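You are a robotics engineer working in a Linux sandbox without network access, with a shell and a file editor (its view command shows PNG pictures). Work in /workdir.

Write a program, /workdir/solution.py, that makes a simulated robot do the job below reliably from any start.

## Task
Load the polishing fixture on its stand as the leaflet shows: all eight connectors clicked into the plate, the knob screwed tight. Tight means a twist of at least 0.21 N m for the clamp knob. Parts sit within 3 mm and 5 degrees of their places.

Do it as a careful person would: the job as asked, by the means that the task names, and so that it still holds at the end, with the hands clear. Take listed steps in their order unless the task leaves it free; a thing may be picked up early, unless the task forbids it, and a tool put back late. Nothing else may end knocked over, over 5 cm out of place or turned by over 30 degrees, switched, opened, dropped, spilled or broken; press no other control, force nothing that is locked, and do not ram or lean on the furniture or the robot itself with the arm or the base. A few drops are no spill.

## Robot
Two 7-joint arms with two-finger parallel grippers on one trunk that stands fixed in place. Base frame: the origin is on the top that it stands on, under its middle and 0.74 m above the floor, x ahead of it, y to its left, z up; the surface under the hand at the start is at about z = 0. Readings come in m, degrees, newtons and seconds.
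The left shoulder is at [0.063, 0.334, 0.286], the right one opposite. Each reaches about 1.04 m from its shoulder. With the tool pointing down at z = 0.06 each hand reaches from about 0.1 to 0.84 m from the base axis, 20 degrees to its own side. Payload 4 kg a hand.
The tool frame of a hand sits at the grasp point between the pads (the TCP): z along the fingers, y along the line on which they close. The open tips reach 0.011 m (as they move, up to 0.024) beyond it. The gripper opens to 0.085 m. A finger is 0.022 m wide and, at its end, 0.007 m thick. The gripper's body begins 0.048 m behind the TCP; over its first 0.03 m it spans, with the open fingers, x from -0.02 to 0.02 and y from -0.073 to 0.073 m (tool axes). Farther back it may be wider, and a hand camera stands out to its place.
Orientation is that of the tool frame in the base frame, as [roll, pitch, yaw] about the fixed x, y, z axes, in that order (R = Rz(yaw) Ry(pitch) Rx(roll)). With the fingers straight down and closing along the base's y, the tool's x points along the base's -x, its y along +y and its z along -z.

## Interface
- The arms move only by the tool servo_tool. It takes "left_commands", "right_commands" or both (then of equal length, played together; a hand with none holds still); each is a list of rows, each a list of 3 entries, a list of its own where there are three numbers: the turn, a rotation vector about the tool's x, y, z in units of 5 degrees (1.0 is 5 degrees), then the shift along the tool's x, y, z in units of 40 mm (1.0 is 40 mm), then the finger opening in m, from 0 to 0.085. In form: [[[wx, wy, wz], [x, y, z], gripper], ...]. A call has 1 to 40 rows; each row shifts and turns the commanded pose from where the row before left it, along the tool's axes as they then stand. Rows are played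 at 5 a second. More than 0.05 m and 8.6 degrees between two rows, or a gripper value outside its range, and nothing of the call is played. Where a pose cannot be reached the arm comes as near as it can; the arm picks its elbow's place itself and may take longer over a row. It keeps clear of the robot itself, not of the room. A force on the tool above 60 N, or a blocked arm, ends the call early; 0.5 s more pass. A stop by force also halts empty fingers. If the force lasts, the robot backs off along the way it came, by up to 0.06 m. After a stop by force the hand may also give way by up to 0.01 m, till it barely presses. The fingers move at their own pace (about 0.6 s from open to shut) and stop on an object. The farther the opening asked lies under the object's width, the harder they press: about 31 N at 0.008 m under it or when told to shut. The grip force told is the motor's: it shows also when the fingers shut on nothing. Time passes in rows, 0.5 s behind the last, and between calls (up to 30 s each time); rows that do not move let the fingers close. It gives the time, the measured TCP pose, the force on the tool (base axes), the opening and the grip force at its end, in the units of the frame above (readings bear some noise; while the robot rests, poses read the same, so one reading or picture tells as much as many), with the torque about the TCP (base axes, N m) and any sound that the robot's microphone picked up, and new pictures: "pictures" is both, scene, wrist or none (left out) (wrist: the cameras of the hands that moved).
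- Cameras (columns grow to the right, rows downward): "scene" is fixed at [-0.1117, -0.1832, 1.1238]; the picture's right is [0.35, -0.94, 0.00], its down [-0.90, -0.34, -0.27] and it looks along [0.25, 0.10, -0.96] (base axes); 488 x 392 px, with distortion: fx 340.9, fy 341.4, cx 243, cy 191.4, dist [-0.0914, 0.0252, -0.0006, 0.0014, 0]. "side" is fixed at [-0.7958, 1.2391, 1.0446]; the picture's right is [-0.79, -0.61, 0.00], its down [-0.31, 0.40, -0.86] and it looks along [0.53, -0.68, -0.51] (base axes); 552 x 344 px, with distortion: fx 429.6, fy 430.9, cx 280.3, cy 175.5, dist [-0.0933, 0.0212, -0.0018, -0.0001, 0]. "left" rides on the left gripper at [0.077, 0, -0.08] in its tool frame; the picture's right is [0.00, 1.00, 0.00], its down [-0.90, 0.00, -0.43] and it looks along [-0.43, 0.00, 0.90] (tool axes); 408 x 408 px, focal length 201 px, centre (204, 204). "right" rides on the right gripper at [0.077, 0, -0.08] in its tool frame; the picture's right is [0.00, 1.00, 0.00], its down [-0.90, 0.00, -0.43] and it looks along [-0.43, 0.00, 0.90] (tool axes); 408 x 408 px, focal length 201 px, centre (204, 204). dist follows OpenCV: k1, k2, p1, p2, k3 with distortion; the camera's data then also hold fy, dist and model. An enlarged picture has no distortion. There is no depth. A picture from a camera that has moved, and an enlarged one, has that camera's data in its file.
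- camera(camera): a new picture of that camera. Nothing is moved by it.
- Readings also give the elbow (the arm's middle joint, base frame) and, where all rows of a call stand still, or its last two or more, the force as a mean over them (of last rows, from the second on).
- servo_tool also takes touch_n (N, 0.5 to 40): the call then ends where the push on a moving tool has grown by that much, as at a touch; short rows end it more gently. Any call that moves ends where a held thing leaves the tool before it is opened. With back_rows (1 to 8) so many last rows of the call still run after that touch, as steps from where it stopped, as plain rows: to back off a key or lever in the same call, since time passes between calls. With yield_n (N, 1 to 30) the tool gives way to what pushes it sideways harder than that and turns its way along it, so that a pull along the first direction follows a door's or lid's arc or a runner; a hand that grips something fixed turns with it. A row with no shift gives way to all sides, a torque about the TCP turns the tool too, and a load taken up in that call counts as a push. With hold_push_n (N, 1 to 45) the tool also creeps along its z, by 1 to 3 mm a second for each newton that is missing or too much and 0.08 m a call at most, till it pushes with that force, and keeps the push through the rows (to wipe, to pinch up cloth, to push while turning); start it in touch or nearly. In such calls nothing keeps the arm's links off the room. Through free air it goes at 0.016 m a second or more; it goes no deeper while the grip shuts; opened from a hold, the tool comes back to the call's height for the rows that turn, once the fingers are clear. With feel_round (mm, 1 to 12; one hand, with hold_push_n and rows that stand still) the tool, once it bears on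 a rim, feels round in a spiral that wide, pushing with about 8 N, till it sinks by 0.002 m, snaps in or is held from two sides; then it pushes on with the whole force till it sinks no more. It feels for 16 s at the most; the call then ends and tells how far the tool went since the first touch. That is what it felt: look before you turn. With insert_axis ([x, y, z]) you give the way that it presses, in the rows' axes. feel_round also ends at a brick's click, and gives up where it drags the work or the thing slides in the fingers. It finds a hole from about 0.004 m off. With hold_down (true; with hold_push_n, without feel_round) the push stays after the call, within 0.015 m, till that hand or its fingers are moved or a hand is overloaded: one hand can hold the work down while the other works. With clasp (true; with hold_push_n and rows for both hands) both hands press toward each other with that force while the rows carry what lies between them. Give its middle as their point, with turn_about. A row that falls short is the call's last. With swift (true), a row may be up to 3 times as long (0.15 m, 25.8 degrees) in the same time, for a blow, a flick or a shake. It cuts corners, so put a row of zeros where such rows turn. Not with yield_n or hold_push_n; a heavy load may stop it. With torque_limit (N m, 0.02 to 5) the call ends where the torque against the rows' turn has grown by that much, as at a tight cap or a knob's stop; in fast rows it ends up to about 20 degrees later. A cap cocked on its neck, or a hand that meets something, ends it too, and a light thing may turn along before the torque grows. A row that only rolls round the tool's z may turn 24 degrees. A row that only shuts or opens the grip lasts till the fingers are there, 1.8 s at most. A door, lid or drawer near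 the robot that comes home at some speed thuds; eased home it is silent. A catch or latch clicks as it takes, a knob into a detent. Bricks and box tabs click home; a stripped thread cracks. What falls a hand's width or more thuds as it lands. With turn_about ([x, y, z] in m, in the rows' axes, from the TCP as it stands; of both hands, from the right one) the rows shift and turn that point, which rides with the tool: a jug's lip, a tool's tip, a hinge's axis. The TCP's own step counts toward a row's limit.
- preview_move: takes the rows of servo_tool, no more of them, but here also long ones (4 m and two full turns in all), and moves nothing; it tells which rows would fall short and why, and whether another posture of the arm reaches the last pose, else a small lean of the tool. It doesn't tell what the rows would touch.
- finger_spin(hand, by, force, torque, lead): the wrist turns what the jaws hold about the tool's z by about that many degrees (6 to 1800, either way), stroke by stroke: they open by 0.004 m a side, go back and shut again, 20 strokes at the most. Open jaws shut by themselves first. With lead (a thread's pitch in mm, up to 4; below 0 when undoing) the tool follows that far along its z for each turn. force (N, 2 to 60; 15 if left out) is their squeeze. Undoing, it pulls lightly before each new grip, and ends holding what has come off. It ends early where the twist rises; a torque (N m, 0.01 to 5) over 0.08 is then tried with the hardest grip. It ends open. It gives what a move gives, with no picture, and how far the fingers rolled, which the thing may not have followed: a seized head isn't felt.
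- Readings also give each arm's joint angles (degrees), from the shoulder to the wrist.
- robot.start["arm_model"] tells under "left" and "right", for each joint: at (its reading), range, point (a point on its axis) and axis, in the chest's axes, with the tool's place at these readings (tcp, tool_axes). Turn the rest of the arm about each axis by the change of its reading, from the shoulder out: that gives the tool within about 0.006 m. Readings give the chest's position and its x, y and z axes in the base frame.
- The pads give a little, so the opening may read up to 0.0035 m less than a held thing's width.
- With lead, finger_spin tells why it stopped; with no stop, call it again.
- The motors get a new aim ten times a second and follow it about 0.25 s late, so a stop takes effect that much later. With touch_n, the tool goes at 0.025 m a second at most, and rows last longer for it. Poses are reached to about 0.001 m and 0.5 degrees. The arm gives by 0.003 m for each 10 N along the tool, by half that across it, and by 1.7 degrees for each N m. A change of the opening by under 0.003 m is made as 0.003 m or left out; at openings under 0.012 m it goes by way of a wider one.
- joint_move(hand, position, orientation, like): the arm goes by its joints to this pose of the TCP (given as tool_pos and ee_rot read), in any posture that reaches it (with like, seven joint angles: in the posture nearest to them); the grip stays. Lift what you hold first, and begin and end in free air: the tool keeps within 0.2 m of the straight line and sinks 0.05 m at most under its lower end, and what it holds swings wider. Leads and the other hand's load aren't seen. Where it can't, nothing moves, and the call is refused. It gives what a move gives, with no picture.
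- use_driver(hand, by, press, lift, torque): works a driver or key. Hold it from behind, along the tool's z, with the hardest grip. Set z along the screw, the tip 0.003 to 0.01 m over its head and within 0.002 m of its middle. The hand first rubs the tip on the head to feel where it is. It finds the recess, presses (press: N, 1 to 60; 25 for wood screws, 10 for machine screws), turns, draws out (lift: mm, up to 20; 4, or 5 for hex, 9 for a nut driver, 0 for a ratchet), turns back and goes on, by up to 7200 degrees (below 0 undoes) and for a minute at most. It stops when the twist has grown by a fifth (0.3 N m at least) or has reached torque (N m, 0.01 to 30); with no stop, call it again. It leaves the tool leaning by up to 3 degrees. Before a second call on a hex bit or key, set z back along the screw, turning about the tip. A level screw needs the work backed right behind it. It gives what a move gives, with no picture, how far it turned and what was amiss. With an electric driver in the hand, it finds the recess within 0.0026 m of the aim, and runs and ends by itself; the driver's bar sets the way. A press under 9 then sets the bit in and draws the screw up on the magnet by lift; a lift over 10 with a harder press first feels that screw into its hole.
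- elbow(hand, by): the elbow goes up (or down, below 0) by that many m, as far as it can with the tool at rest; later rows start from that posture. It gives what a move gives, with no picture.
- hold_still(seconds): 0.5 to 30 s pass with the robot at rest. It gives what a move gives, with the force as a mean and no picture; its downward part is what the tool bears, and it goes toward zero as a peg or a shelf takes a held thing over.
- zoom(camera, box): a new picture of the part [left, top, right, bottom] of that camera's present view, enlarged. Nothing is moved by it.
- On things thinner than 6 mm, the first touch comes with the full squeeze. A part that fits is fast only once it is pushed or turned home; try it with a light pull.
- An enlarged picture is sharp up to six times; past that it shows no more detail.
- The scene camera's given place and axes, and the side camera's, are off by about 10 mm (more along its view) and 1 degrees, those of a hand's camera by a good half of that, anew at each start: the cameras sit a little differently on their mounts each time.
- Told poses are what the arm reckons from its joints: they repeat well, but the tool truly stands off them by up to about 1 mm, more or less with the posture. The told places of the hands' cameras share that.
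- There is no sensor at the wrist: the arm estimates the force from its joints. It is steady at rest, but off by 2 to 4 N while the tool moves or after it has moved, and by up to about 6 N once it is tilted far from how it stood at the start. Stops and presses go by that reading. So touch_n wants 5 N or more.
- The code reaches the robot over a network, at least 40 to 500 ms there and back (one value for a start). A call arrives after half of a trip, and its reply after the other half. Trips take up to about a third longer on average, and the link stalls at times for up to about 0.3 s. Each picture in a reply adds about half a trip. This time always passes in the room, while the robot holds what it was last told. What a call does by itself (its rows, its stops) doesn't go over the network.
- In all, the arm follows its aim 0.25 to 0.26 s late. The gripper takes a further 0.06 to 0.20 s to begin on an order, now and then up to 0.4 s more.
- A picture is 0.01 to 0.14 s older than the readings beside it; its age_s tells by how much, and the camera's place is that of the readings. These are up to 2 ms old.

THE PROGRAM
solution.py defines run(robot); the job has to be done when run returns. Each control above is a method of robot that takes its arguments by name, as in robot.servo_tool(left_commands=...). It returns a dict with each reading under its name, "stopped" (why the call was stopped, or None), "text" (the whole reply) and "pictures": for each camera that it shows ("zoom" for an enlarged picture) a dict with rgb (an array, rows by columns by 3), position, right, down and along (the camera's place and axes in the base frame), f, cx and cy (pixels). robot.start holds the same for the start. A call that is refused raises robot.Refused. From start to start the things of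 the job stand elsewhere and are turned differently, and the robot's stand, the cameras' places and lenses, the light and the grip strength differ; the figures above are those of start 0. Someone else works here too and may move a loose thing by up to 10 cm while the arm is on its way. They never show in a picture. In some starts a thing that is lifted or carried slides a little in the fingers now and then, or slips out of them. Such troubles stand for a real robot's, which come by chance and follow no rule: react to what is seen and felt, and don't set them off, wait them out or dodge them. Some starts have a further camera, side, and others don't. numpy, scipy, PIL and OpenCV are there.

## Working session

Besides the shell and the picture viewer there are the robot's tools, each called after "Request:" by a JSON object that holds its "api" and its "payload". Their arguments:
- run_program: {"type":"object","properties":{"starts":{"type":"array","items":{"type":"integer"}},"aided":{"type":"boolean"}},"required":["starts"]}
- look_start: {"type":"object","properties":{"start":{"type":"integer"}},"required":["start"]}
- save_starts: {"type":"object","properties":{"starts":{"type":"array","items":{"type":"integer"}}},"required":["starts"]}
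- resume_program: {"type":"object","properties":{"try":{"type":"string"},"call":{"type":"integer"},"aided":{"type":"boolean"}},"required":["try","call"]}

Start 0 reads:
t: 0.0
left_tool_pos: [0.4604, 0.0041, 0.376]
left_ee_rot: [-180.0, 0.1, -179.9]
left_force: [0.0, 0.0, 0.0]
left_torque: [0.0, 0.0, 0.0]
left_finger_gap: 0.0851
left_finger_force: 0.1
left_joint angles: [33.8, 29.4, -10.5, 55.1, 5.2, 95.8, 137.5]
left_elbow: [0.2341, 0.2199, 0.653]
right_tool_pos: [0.3512, -0.2965, 0.3462]
right_ee_rot: [-180.0, 0.0, 180.0]
right_force: [0.0, 0.0, 0.0]
right_torque: [0.0, 0.0, 0.0]
right_finger_gap: 0.0851
right_finger_force: 0.1
right_joint angles: [110.5, -32.6, 65.3, 103.1, 29.3, 91.6, 131.8]
right_elbow: [0.146, -0.5349, 0.643]
chest position: [0.0001, -0.0001, 0.2859]
chest axes: [[1.0, 0.0, 0.0], [0.0, 1.0, 0.0], [0.0, 0.0, 1.0]]
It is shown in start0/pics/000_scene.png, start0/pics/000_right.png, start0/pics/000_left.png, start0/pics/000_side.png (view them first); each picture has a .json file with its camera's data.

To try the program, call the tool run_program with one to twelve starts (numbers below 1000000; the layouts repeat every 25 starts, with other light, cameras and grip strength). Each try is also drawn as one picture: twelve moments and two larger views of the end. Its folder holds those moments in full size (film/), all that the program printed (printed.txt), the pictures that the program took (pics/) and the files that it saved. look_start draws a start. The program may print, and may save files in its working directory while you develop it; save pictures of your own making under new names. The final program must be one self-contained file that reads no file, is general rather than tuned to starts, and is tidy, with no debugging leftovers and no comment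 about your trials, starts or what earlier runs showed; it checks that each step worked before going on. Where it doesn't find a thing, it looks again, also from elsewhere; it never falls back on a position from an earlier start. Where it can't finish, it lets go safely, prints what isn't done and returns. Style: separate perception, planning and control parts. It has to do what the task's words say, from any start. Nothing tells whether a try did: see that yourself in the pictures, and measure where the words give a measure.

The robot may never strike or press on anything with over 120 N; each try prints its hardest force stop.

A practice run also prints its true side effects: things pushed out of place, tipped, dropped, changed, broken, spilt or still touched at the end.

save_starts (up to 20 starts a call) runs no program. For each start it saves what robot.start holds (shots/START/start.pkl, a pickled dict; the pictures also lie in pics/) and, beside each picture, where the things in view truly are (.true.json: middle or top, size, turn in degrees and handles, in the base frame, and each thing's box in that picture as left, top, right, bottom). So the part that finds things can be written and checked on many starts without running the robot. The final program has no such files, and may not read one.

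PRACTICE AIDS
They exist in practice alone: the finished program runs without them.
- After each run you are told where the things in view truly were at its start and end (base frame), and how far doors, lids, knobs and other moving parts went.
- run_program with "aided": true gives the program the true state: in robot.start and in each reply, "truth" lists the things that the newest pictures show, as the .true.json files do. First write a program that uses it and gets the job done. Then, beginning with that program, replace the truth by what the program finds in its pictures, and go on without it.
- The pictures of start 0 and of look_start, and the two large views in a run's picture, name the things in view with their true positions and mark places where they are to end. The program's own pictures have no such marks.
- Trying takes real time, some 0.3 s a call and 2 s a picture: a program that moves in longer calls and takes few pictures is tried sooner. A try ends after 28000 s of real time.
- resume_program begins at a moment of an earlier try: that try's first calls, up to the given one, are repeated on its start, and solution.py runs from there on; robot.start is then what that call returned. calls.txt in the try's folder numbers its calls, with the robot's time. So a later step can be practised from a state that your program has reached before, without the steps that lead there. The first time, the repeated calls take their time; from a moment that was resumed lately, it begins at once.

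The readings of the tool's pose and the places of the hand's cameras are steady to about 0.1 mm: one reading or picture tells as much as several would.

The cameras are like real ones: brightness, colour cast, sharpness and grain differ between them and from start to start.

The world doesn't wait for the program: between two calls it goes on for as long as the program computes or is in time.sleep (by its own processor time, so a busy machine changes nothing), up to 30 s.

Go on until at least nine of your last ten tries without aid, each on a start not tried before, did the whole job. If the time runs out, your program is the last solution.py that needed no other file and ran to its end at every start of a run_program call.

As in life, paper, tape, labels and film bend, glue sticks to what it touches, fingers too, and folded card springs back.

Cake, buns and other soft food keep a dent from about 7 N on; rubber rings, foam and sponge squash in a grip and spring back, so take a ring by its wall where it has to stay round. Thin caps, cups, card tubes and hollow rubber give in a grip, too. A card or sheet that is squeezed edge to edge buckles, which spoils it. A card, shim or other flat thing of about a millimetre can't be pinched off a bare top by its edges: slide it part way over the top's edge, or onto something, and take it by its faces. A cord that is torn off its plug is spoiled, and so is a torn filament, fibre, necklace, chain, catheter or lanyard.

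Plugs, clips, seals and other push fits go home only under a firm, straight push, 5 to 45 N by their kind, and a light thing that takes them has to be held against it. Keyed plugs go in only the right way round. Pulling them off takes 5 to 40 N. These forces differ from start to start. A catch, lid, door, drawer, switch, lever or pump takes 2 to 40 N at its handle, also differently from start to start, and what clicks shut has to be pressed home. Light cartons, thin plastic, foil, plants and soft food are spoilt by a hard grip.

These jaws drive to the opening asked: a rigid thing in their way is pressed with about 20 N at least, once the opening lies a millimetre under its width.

```bash
cd /workdir; ls -laR . | head -60; cat start0/pics/*.json
```

```text
.:
total 16
drwxr-xr-x  4 agent agent 4096 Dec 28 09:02 .
drwxr-xr-x 22 root  root  4096 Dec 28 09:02 ..
drwxr-xr-x  2 agent agent 4096 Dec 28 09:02 pics
drwxr-xr-x  3 agent agent 4096 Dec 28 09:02 start0

./pics:
total 8
drwxr-xr-x 2 agent agent 4096 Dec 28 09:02 .
drwxr-xr-x 4 agent agent 4096 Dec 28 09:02 ..

./start0:
total 12
drwxr-xr-x 3 agent agent 4096 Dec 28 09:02 .
drwxr-xr-x 4 agent agent 4096 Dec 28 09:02 ..
drwxr-xr-x 2 agent agent 4096 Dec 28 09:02 pics

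./start0/pics:
total 1060
drwxr-xr-x 2 agent agent   4096 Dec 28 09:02 .
drwxr-xr-x 3 agent agent   4096 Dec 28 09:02 ..
-rw-r--r-- 1 agent agent    194 Jan  1  1970 000_left.json
-rw-r--r-- 1 agent agent 216110 Jan  1  1970 000_left.png
-rw-r--r-- 1 agent agent    196 Jan  1  1970 000_right.json
-rw-r--r-- 1 agent agent 269354 Jan  1  1970 000_right.png
-rw-r--r-- 1 agent agent    276 Jan  1  1970 000_scene.json
-rw-r--r-- 1 agent agent 261422 Jan  1  1970 000_scene.png
-rw-r--r-- 1 agent agent    278 Jan  1  1970 000_side.json
-rw-r--r-- 1 agent agent 310881 Jan  1  1970 000_side.png
{"position": [0.3839, 0.0041, 0.4557], "right": [-0.0017, 1.0, -0.0004], "down": [0.902, 0.0018, 0.4317], "along": [0.4317, 0.0005, -0.902], "f": 201.3, "cx": 204.0, "cy": 204.0, "age_s": 0.035}{"position": [0.2747, -0.2965, 0.4255], "right": [-0.0003, 1.0, 0.0002], "down": [0.9026, 0.0002, 0.4305], "along": [0.4305, 0.0004, -0.9026], "f": 201.3, "cx": 204.0, "cy": 204.0, "age_s": 0.039}{"position": [-0.1117, -0.1832, 1.1238], "right": [0.3536, -0.9354, 0.0], "down": [-0.9, -0.3402, -0.2724], "along": [0.2548, 0.0963, -0.9622], "f": 340.9, "cx": 243.0, "cy": 191.4, "fy": 341.4, "dist": [-0.0914, 0.0252, -0.0006, 0.0014, 0], "model": "radial", "age_s": 0.054}{"position": [-0.7958, 1.2391, 1.0446], "right": [-0.7903, -0.6127, 0.0], "down": [-0.3118, 0.4022, -0.8608], "along": [0.5274, -0.6803, -0.509], "f": 429.6, "cx": 280.3, "cy": 175.5, "fy": 430.9, "dist": [-0.0933, 0.0212, -0.0018, -0.0001, 0], "model": "radial", "age_s": 0.05}
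```

View /workdir/start0/pics/000_scene.png

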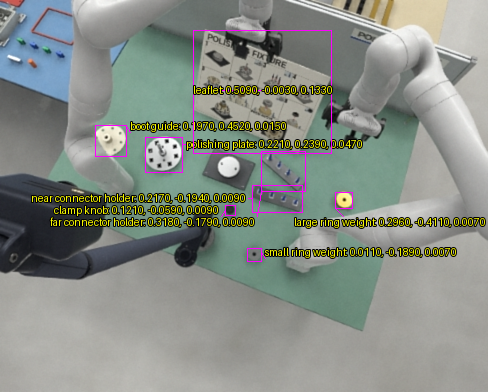

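View /workdir/start0/pics/000_right.png

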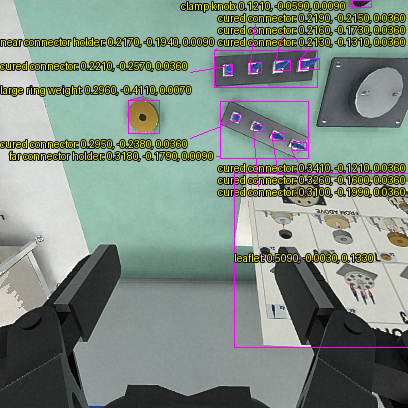

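View /workdir/start0/pics/000_left.png

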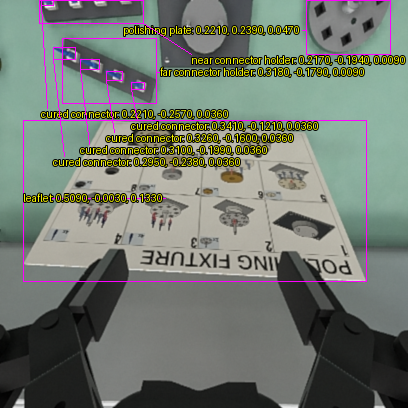

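View /workdir/start0/pics/000_side.png

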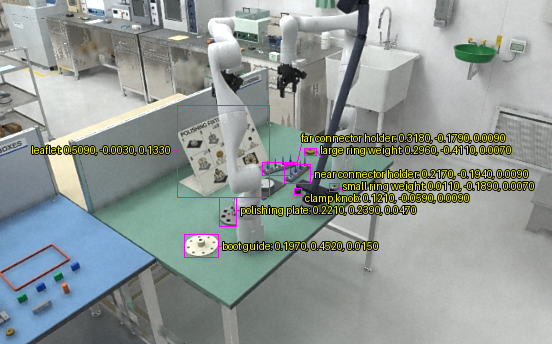

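Request:
{"api": "save_starts", "payload": {"starts": [0,1,2,3,4,5,6,7,8,9,10,11,12,13,14,15,16,17,18,19]}}

```text
shots/0: start.pkl, pics/000_scene.true.json, pics/000_right.true.json, pics/000_left.true.json, pics/000_side.true.json
shots/1: start.pkl, pics/000_scene.true.json, pics/000_right.true.json, pics/000_left.true.json, pics/000_side.true.json
shots/2: start.pkl, pics/000_scene.true.json, pics/000_right.true.json, pics/000_left.true.json, pics/000_side.true.json
shots/3: start.pkl, pics/000_scene.true.json, pics/000_right.true.json, pics/000_left.true.json, pics/000_side.true.json
shots/4: start.pkl, pics/000_scene.true.json, pics/000_right.true.json, pics/000_left.true.json, pics/000_side.true.json
shots/5: start.pkl, pics/000_scene.true.json, pics/000_right.true.json, pics/000_left.true.json, pics/000_side.true.json
shots/6: start.pkl, pics/000_scene.true.json, pics/000_right.true.json, pics/000_left.true.json, pics/000_side.true.json
shots/7: start.pkl, pics/000_scene.true.json, pics/000_right.true.json, pics/000_left.true.json, pics/000_side.true.json
shots/8: start.pkl, pics/000_scene.true.json, pics/000_right.true.json, pics/000_left.true.json, pics/000_side.true.json
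shots/9: start.pkl, pics/000_scene.true.json, pics/000_right.true.json, pics/000_left.true.json, pics/000_side.true.json
shots/10: start.pkl, pics/000_scene.true.json, pics/000_right.true.json, pics/000_left.true.json, pics/000_side.true.json
shots/11: start.pkl, pics/000_scene.true.json, pics/000_right.true.json, pics/000_left.true.json, pics/000_side.true.json
shots/12: start.pkl, pics/000_scene.true.json, pics/000_right.true.json, pics/000_left.true.json, pics/000_side.true.json
shots/13: start.pkl, pics/000_scene.true.json, pics/000_right.true.json, pics/000_left.true.json, pics/000_side.true.json
shots/14: start.pkl, pics/000_scene.true.json, pics/000_right.true.json, pics/000_left.true.json, pics/000_side.true.json
shots/15: start.pkl, pics/000_scene.true.json, pics/000_right.true.json, pics/000_left.true.json, pics/000_side.true.json
shots/16: start.pkl, pics/000_scene.true.json, pics/000_right.true.json, pics/000_left.true.json, pics/000_side.true.json
shots/17: start.pkl, pics/000_scene.true.json, pics/000_right.true.json, pics/000_left.true.json, pics/000_side.true.json
shots/18: start.pkl, pics/000_scene.true.json, pics/000_right.true.json, pics/000_left.true.json, pics/000_side.true.json
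shots/19: start.pkl, pics/000_scene.true.json, pics/000_right.true.json, pics/000_left.true.json, pics/000_side.true.json
```

```bash
cd /workdir; cat > solution.py <<'EOF'
import numpy as np
def run(robot):
    s = robot.start
    for k,v in s.items():
        if k not in ('pictures',):
            print(k, ':', v)
    for k,v in s['pictures'].items():
        print(k, {a:(b if a!='rgb' else b.shape) for a,b in v.items()})
    r = robot.zoom(camera='scene', box=[190,25,340,160])
    print(r['text'])
    print({a:(b if a!='rgb' else b.shape) for a,b in r['pictures']['zoom'].items()})
    r = robot.zoom(camera='left', box=[20,110,210,290])
    r = robot.zoom(camera='left', box=[190,110,380,290])
    r = robot.zoom(camera='scene', box=[90,110,190,190])
    r = robot.zoom(camera='scene', box=[195,140,315,230])
EOF
nproc; free -g; python3 -c "import cv2, scipy, numpy, sys; print(cv2.__version__, scipy.__version__, numpy.__version__, sys.version)"; pip list 2>/dev/null
```

```text
2
               total        used        free      shared  buff/cache   available
Mem:               3           0           3           0           0           3
Swap:              0           0           0
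4.12.0 1.16.1 2.3.5 3.13.15 (main, Aug  5 2026, 12:25:43) [GCC 15.3.0]
```

Request:
{"api": "run_program", "payload": {"starts": [0], "aided": true}}

```text
start 0: the program ran to its end; ended at 0 s after 5 calls; force stops 0; side effects: none; picture: runs/002_start0/film.png
truly, at the start (base frame, m): polishing plate middle [0.221, 0.239, 0.047], turned 32.0 degrees; boot guide middle [0.197, 0.452, 0.015], turned -12.0 degrees; large ring weight middle [0.296, -0.411, 0.007], turned -36.0 degrees; small ring weight middle [0.011, -0.189, 0.007], turned -132.0 degrees; cured connector middle [0.213, -0.131, 0.036], turned -86.0 degrees; cured connector middle [0.216, -0.173, 0.036], turned -86.0 degrees; cured connector middle [0.219, -0.215, 0.036], turned -86.0 degrees; cured connector middle [0.221, -0.257, 0.036], turned -86.0 degrees; cured connector middle [0.341, -0.121, 0.036], turned -112.0 degrees; cured connector middle [0.326, -0.16, 0.036], turned -112.0 degrees; cured connector middle [0.31, -0.199, 0.036], turned -112.0 degrees; cured connector middle [0.295, -0.238, 0.036], turned -112.0 degrees; clamp knob middle [0.121, -0.059, 0.009], turned -91.0 degrees; leaflet middle [0.509, -0.003, 0.133], turned -93.0 degrees; far connector holder middle [0.318, -0.179, 0.009], turned -112.0 degrees; near connector holder middle [0.217, -0.194, 0.009], turned -86.0 degrees
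truly, at the end (base frame, m): polishing plate middle [0.221, 0.239, 0.047], turned 32.0 degrees; boot guide middle [0.197, 0.452, 0.015], turned -12.0 degrees; large ring weight middle [0.296, -0.411, 0.007], turned -36.0 degrees; small ring weight middle [0.011, -0.189, 0.007], turned -132.0 degrees; cured connector middle [0.213, -0.131, 0.036], turned -86.0 degrees; cured connector middle [0.216, -0.173, 0.036], turned -86.0 degrees; cured connector middle [0.219, -0.215, 0.036], turned -86.0 degrees; cured connector middle [0.221, -0.257, 0.036], turned -86.0 degrees; cured connector middle [0.341, -0.121, 0.036], turned -112.0 degrees; cured connector middle [0.326, -0.16, 0.036], turned -112.0 degrees; cured connector middle [0.31, -0.199, 0.036], turned -112.0 degrees; cured connector middle [0.295, -0.238, 0.036], turned -112.0 degrees; clamp knob middle [0.121, -0.059, 0.009], turned -91.0 degrees; leaflet middle [0.509, -0.003, 0.133], turned -93.0 degrees; far connector holder middle [0.318, -0.179, 0.009], turned -112.0 degrees; near connector holder middle [0.217, -0.194, 0.009], turned -86.0 degrees
 [False, False, False, False, False, False, False], 'tcp': [0.4606, 0.004, 0.0901], 'tool_axes': [[-1.0, -0.0015, -0.0014], [-0.0015, 1.0, -0.0007], [0.0014, -0.0007, -1.0]]}, 'right': {'at': [110.47, -32.61, 65.3, 103.09, 29.35, 91.62, 131.84], 'range': [[-175.0, 175.0], [-126.0, 126.0], [-175.0, 175.0], [2.0, 145.0], [-175.0, 175.0], [-117.0, 117.0], [-175.0, 175.0]], 'point': [[0.06, -0.33, -0.1283], [0.065, -0.3281, 0.0], [0.1107, -0.4321, 0.1772], [0.1461, -0.5347, 0.3576], [0.2808, -0.3758, 0.3667], [0.3513, -0.2968, 0.3697], [0.3512, -0.2966, 0.2022]], 'axis': [[0.0, 0.0, 1.0], [-0.9369, -0.3497, 0.0], [-0.1884, 0.5049, -0.8423], [-0.659, 0.5709, 0.4896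], [-0.6665, -0.7449, -0.0286], [-0.7452, 0.6668, -0.0003], [-0.0005, 0.0, 1.0]], 'slides': [False, False, False, False, False, False, False], 'tcp': [0.3513, -0.2966, 0.0602], 'tool_axes': [[-1.0, -0.0003, -0.0005], [-0.0003, 1.0, 0.0], [0.0005, 0.0, -1.0]]}}
scene {'position': array([-0.1117, -0.1832,  1.1238]), 'right': array([ 0.3536, -0.9354,  0.    ]), 'down': array([-0.9   , -0.3402, -0.2724]), 'along': array([ 0.2548,  0.0963, -0.9622]), 'f': 340.9, 'cx': 243.0, 'cy': 191.4, 'fy': 341.4, 'dist': array([-0.0914,  0.0252, -0.0006,  0.0014,  0.    ]), 'model': 'radial', 'age_s': 0.054, 'rgb': (392, 488, 3)}
right {'position': array([ 0.2747, -0.2965,  0.4255]), 'right': array([-3.e-04,  1.e+00,  2.e-04]), 'down': array([9.026e-01, 2.000e-04, 4.305e-01]), 'along': array([ 4.305e-01,  4.000e-04, -9.026e-01]), 'f': 201.3, 'cx': 204.0, 'cy': 204.0, 'age_s': 0.039, 'rgb': (408, 408, 3)}
left {'position': array([0.3839, 0.0041, 0.4557]), 'right': array([-1.7e-03,  1.0e+00, -4.0e-04]), 'down': array([0.902 , 0.0018, 0.4317]), 'along': array([ 4.317e-01,  5.000e-04, -9.020e-01]), 'f': 201.3, 'cx': 204.0, 'cy': 204.0, 'age_s': 0.035, 'rgb': (408, 408, 3)}
side {'position': array([-0.7958,  1.2391,  1.0446]), 'right': array([-0.7903, -0.6127,  0.    ]), 'down': array([-0.3118,  0.4022, -0.8608]), 'along': array([ 0.5274, -0.6803, -0.509 ]), 'f': 429.6, 'cx': 280.3, 'cy': 175.5, 'fy': 430.9, 'dist': array([-0.0933,  0.0212, -0.0018, -0.0001,  0.    ]), 'model': 'radial', 'age_s': 0.05, 'rgb': (344, 552, 3)}
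2.81 times; it has an f, cx and cy of its own
{'position': array([-0.1117, -0.1832,  1.1238]), 'right': array([ 0.3536, -0.9354,  0.    ]), 'down': array([-0.9   , -0.3402, -0.2724]), 'along': array([ 0.2548,  0.0963, -0.9622]), 'f': 958.9, 'cx': 180.4, 'cy': 479.8, 'age_s': 0.047, 'rgb': (392, 488, 3)}
```

```bash
cd /workdir; ls -R runs | head -50; cat runs/002_start0/printed.txt | cut -c1-1500; cat runs/002_start0/calls.txt; cat shots/0/pics/000_scene.true.json
```

```text
runs:
002_start0

runs/002_start0:
calls.txt
film
film.png
pics
printed.txt
solution.py

runs/002_start0/film:
00_0s.png
01_0s.png
02_0s.png
03_0s.png
04_0s.png
05_0s.png
06_0s.png
07_0s.png
08_0s.png
09_0s.png
10_0s.png
11_0s.png

runs/002_start0/pics:
000_left.json
000_left.png
000_right.json
000_right.png
000_scene.json
000_scene.png
000_side.json
000_side.png
001_zoom.json
001_zoom.png
002_zoom.json
002_zoom.png
003_zoom.json
003_zoom.png
004_zoom.json
004_zoom.png
005_zoom.json
005_zoom.png
stopped : None
text : t: 0.0
left_tool_pos: [0.4604, 0.0041, 0.376]
left_ee_rot: [-180.0, 0.1, -179.9]
left_force: [0.0, 0.0, 0.0]
left_torque: [0.0, 0.0, 0.0]
left_finger_gap: 0.0851
left_finger_force: 0.1
left_joint angles: [33.8, 29.4, -10.5, 55.1, 5.2, 95.8, 137.5]
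left_elbow: [0.2341, 0.2199, 0.653]
right_tool_pos: [0.3512, -0.2965, 0.3462]
right_ee_rot: [-180.0, 0.0, 180.0]
right_force: [0.0, 0.0, 0.0]
right_torque: [0.0, 0.0, 0.0]
right_finger_gap: 0.0851
right_finger_force: 0.1
right_joint angles: [110.5, -32.6, 65.3, 103.1, 29.3, 91.6, 131.8]
right_elbow: [0.146, -0.5349, 0.643]
chest position: [0.0001, -0.0001, 0.2859]
chest axes: [[1.0, 0.0, 0.0], [0.0, 1.0, 0.0], [0.0, 0.0, 1.0]]
t : 0.0
left_tool_pos : [0.4604, 0.0041, 0.376]
left_ee_rot : [-180.0, 0.1, -179.9]
left_force : [0.0, 0.0, 0.0]
left_torque : [0.0, 0.0, 0.0]
left_finger_gap : 0.0851
left_finger_force : 0.1
left_joint angles : [33.8, 29.4, -10.5, 55.1, 5.2, 95.8, 137.5]
left_elbow : [0.2341, 0.2199, 0.653]
right_tool_pos : [0.3512, -0.2965, 0.3462]
right_ee_rot : [-180.0, 0.0, 180.0]
right_force : [0.0, 0.0, 0.0]
right_torque : [0.0, 0.0, 0.0]
right_finger_gap : 0.0851
right_finger_force : 0.1
right_joint angles : [110.5, -32.6, 65.3, 103.1, 29.3, 91.6, 131.8]
right_elbow : [0.146, -0.5349, 0.643]
chest position : [0.0001, -0.0001, 0.2859]
chest axes : [[1.0, 0.0, 0.0], [0.0, 1.0, 0.0], [0.0, 0.0, 1.0]]
truth : [{'name': 'polishing plate', 'centre': [0.221, 0.239, 0.047], 'size': [0.13, 0.13, 0.095], 'yaw': 32.0, 'tilt': 0, 'foot_top_z': [0.0, 0.095]}, {'name': 'boot guide', 'centre': [0.197, 0.452, 0.015], 'size': [0.124, 0.124, 0.029], 'yaw': -12.0, 'tilt': 0, 'foot_top_z': [0.0, 0.029]}, {'name': 'large ring weight', 'centre': [0.296, -0.411, 0.007], 'size': [0.056, 0.056, 0.014], 'yaw': -36.0, 'tilt': 0, 'foot_top_z': [0.0, 0.014]}, {'name': 'small ring weight', 'centre': [0.011, -0.189, 0.007], 'size': [0.042, 0.042, 0.014], 'yaw': -132.0, 'tilt': 0, 'foot_top_z': [0.0, 0.014]}, {'name': 'cured connector', 'centre': [0.213, -0.131, 0.036], 'size': [0.009, 0.008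, 0.055], 'yaw': -86.0, 'tilt': 0, 'foot_top_z': [0.008, 0.063]}, {'name': 'cured connector', 'centre': [0.216, -0.173, 0.036], 'size': [0.009, 0.008, 0.055], 'yaw': -86.0, 'tilt': 0, 'foot_top_z': [0.008, 0.063]}, {'name': 'cured connector', 'centre': [0.219, -0.215, 0.036], 'size': [0.009, 0.008, 0.055], 'yaw': -86.0, 'tilt': 0, 'foot_top_z': [0.008, 0.063]}, {'name': 'cured connector', 'centre': [0.221, -0.257, 0.036], 'size': [0.009, 0.008, 0.055], 'yaw': -86.0, 'tilt': 0, 'foot_top_z': [0.008, 0.063]}, {'name': 'cured connector', 'centre': [0.341, -0.121, 0.036], 'size': [0.009, 0.008, 0.055], 'yaw': -112.0, 'tilt': 0, 'foot_top_z': [0.008, 0.063]}, {'name': 'cured connector', 'centre': [0.326, -0.16, 0.036], 'size': [0.009, 0.008, 0.055], 'yaw': -112.0, 'tilt': 0, 'foot_top_z': [0.008, 0.063]}, {'name': 'cur
arm_model : {'left': {'at': [33.78, 29.42, -10.53, 55.14, 5.2, 95.75, 137.46], 'range': [[-175.0, 175.0], [-126.0, 126.0], [-175.0, 175.0], [2.0, 145.0], [-175.0, 175.0], [-117.0, 117.0], [-175.0, 175.0]], 'point': [[0.06, 0.33, -0.1283], [0.063, 0.3345, 0.0], [0.1524, 0.2823, 0.1833], [0.234, 0.2202, 0.3671], [0.3826, 0.0756, 0.3889], [0.4603, 0.0043, 0.3996], [0.4604, 0.0041, 0.2322]], 'axis': [[0.0, 0.0, -1.0], [0.5561, 0.8311, 0.0], [0.4083, -0.2731, 0.871], [0.679, 0.7286, -0.0898], [0.734, -0.6715, 0.1017], [0.675, 0.7378, 0.0004], [0.0014, -0.0007, -1.0]], 'slides': [False, False, False, False, False, False, False], 'tcp': [0.4606, 0.004, 0.0901], 'tool_axes': [[-1.0, -0.0015, -0.0014], [-0.0015, 1.0, -0.0007], [0.0014, -0.0007, -1.0]]}, 'right': {'at': [110.47, -32.61, 65.3, 103.09, 29.35, 91.62, 131.84], 'range': [[-175.0, 175.0], [-126.0, 126.0], [-175.0, 175.0], [2.0, 145.0], [-175.0, 175.0], [-117.0, 117.0], [-175.0, 175.0]], 'point': [[0.06, -0.33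, -0.1283], [0.065, -0.3281, 0.0], [0.1107, -0.4321, 0.1772], [0.1461, -0.5347, 0.3576], [0.2808, -0.3758, 0.3667], [0.3513, -0.2968, 0.3697], [0.3512, -0.2966, 0.2022]], 'axis': [[0.0, 0.0, 1.0], [-0.9369, -0.3497, 0.0], [-0.1884, 0.5049, -0.8423], [-0.659, 0.5709, 0.4896], [-0.6665, -0.7449, -0.0286], [-0.7452, 0.6668, -0.0003], [-0.0005, 0.0, 1.0]], 'slides': [False, False, False, False, False, False, False], 'tcp': [0.3513, -0.2966, 0.0602], 'tool_axes': [[-1.0, -0.0003, -0.0005], [-0.0003, 1.0, 0.0], [0.0005, 0.0, -
scene {'position': array([-0.1117, -0.1832,  1.1238]), 'right': array([ 0.3536, -0.9354,  0.    ]), 'down': array([-0.9   , -0.3402, -0.2724]), 'along': array([ 0.2548,  0.0963, -0.9622]), 'f': 340.9, 'cx': 243.0, 'cy': 191.4, 'fy': 341.4, 'dist': array([-0.0914,  0.0252, -0.0006,  0.0014,  0.    ]), 'model': 'radial', 'age_s': 0.054, 'rgb': (392, 488, 3)}
right {'position': array([ 0.2747, -0.2965,  0.4255]), 'right': array([-3.e-04,  1.e+00,  2.e-04]), 'down': array([9.026e-01, 2.000e-04, 4.305e-01]), 'along': array([ 4.305e-01,  4.000e-04, -9.026e-01]), 'f': 201.3, 'cx': 204.0, 'cy': 204.0, 'age_s': 0.039, 'rgb': (408, 408, 3)}
left {'position': array([0.3839, 0.0041, 0.4557]), 'right': array([-1.7e-03,  1.0e+00, -4.0e-04]), 'down': array([0.902 , 0.0018, 0.4317]), 'along': array([ 4.317e-01,  5.000e-04, -9.020e-01]), 'f': 201.3, 'cx': 204.0, 'cy': 204.0, 'age_s': 0.035, 'rgb': (408, 408, 3)}
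side {'position': array([-0.7958,  1.2391,  1.0446]), 'right': array([-0.7903, -0.6127,  0.    ]), 'down': array([-0.3118,  0.4022, -0.8608]), 'along': array([ 0.5274, -0.6803, -0.509 ]), 'f': 429.6, 'cx': 280.3, 'cy': 175.5, 'fy': 430.9, 'dist': array([-0.0933,  0.0212, -0.0018, -0.0001,  0.    ]), 'model': 'radial', 'age_s': 0.05, 'rgb': (344, 552, 3)}
2.81 times; it has an f, cx and cy of its own
{'position': array([-0.1117, -0.1832,  1.1238]), 'right': array([ 0.3536, -0.9354,  0.    ]), 'down': array([-0.9   , -0.3402, -0.2724]), 'along': array([ 0.2548,  0.0963, -0.9622]), 'f': 958.9, 'cx': 180.4, 'cy': 479.8, 'age_s': 0.047, 'rgb': (392, 488, 3)}
1 0.1 s zoom
2 0.1 s zoom
3 0.2 s zoom
4 0.3 s zoom
5 0.4 s zoom
{"time_s": 0.0, "things": [{"name": "polishing plate", "centre": [0.221, 0.239, 0.047], "size": [0.13, 0.13, 0.095], "yaw": 32.0, "tilt": 0, "foot_top_z": [0.0, 0.095], "box": [145, 137, 182, 172]}, {"name": "boot guide", "centre": [0.197, 0.452, 0.015], "size": [0.124, 0.124, 0.029], "yaw": -12.0, "tilt": 0, "foot_top_z": [0.0, 0.029], "box": [95, 125, 126, 156]}, {"name": "large ring weight", "centre": [0.296, -0.411, 0.007], "size": [0.056, 0.056, 0.014], "yaw": -36.0, "tilt": 0, "foot_top_z": [0.0, 0.014], "box": [335, 192, 352, 208]}, {"name": "small ring weight", "centre": [0.011, -0.189, 0.007], "size": [0.042, 0.042, 0.014], "yaw": -132.0, "tilt": 0, "foot_top_z": [0.0, 0.014], "box": [247, 248, 261, 261]}, {"name": "cured connector", "centre": [0.213, -0.131, 0.036], "size": [0.009, 0.008, 0.055], "yaw": -86.0, "tilt": 0, "foot_top_z": [0.008, 0.063]}, {"name": "cured connector", "centre": [0.216, -0.173, 0.036], "size": [0.009, 0.008, 0.055], "yaw": -86.0, "tilt": 0, "foot_top_z": [0.008, 0.063]}, {"name": "cured connector", "centre": [0.219, -0.215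, 0.036], "size": [0.009, 0.008, 0.055], "yaw": -86.0, "tilt": 0, "foot_top_z": [0.008, 0.063]}, {"name": "cured connector", "centre": [0.221, -0.257, 0.036], "size": [0.009, 0.008, 0.055], "yaw": -86.0, "tilt": 0, "foot_top_z": [0.008, 0.063]}, {"name": "cured connector", "centre": [0.341, -0.121, 0.036], "size": [0.009, 0.008, 0.055], "yaw": -112.0, "tilt": 0, "foot_top_z": [0.008, 0.063]}, {"name": "cured connector", "centre": [0.326, -0.16, 0.036], "size": [0.009, 0.008, 0.055], "yaw": -112.0, "tilt": 0, "foot_top_z": [0.008, 0.063]}, {"name": "cured connector", "centre": [0.31, -0.199, 0.036], "size": [0.009, 0.008, 0.055], "yaw": -112.0, "tilt": 0, "foot_top_z": [0.008, 0.063]}, {"name": "cured connector", "centre": [0.295, -0.238, 0.036], "size": [0.009, 0.008, 0.055], "yaw": -112.0, "tilt": 0, "foot_top_z": [0.008, 0.063]}, {"name": "clamp knob", "centre": [0.121, -0.059, 0.009], "size": [0.032, 0.032, 0.018], "yaw": -91.0, "tilt": 0, "foot_top_z": [0.0, 0.018], "box": [225, 205, 235, 215]}, {"name": "leaflet", "centre": [0.509, -0.003, 0.133], "size": [0.42, 0.193, 0.265], "yaw": -93.0, "tilt": 0, "foot_top_z": [0.0, 0.265], "box": [193, 30, 331, 153]}, {"name": "far connector holder", "centre": [0.318, -0.179, 0.009], "size": [0.17, 0.044, 0.017], "yaw": -112.0, "tilt": 0, "foot_top_z": [0.0, 0.017], "box": [261, 151, 305, 191]}, {"name": "near connector holder", "centre": [0.217, -0.194, 0.009], "size": [0.17, 0.044, 0.017], "yaw": -86.0, "tilt": 0, "foot_top_z": [0.0, 0.017], "box": [252, 185, 302, 212]}]}
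```

View /workdir/runs/002_start0/film.png

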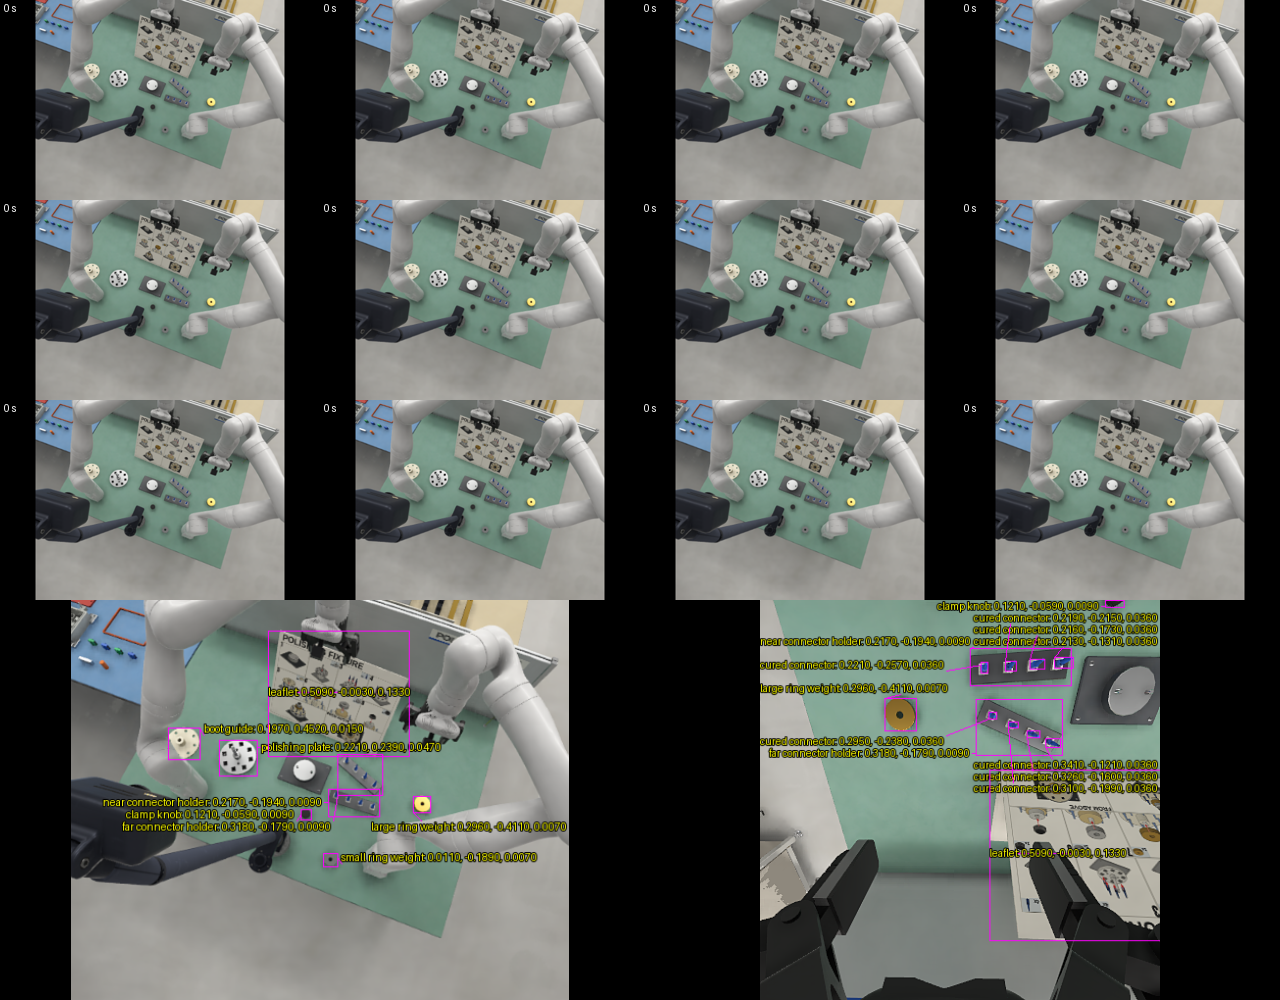

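```bash
cd /workdir; mkdir -p v; cat > tools.py <<'EOF'
import sys, cv2, numpy as np
def mont(files, out, cols=2, scale=1.0, rot=None):
    ims=[cv2.imread(f) if isinstance(f,str) else f for f in files]
    if rot: ims=[cv2.rotate(i,cv2.ROTATE_180) for i in ims]
    if scale!=1: ims=[cv2.resize(i,None,fx=scale,fy=scale,interpolation=cv2.INTER_CUBIC) for i in ims]
    h=max(i.shape[0] for i in ims); w=max(i.shape[1] for i in ims)
    rows=(len(ims)+cols-1)//cols
    M=np.zeros((rows*h,cols*w,3),np.uint8)
    for k,i in enumerate(ims):
        r,c=divmod(k,cols); M[r*h:r*h+i.shape[0],c*w:c*w+i.shape[1]]=i
    cv2.imwrite(out,M)
if __name__=='__main__':
    import argparse
    p=argparse.ArgumentParser(); p.add_argument('out'); p.add_argument('files',nargs='+'); p.add_argument('-c',type=int,default=2); p.add_argument('-s',type=float,default=1); p.add_argument('-r',action='store_true')
    a=p.parse_args(); mont(a.files,a.out,a.c,a.s,a.r)
EOF
P=runs/002_start0/pics; python3 tools.py v/a.png $P/003_zoom.png $P/002_zoom.png -s 1.8 -r; python3 tools.py v/b.png $P/001_zoom.png $P/004_zoom.png $P/005_zoom.png -s 1.5
```

```text
(no output)
```

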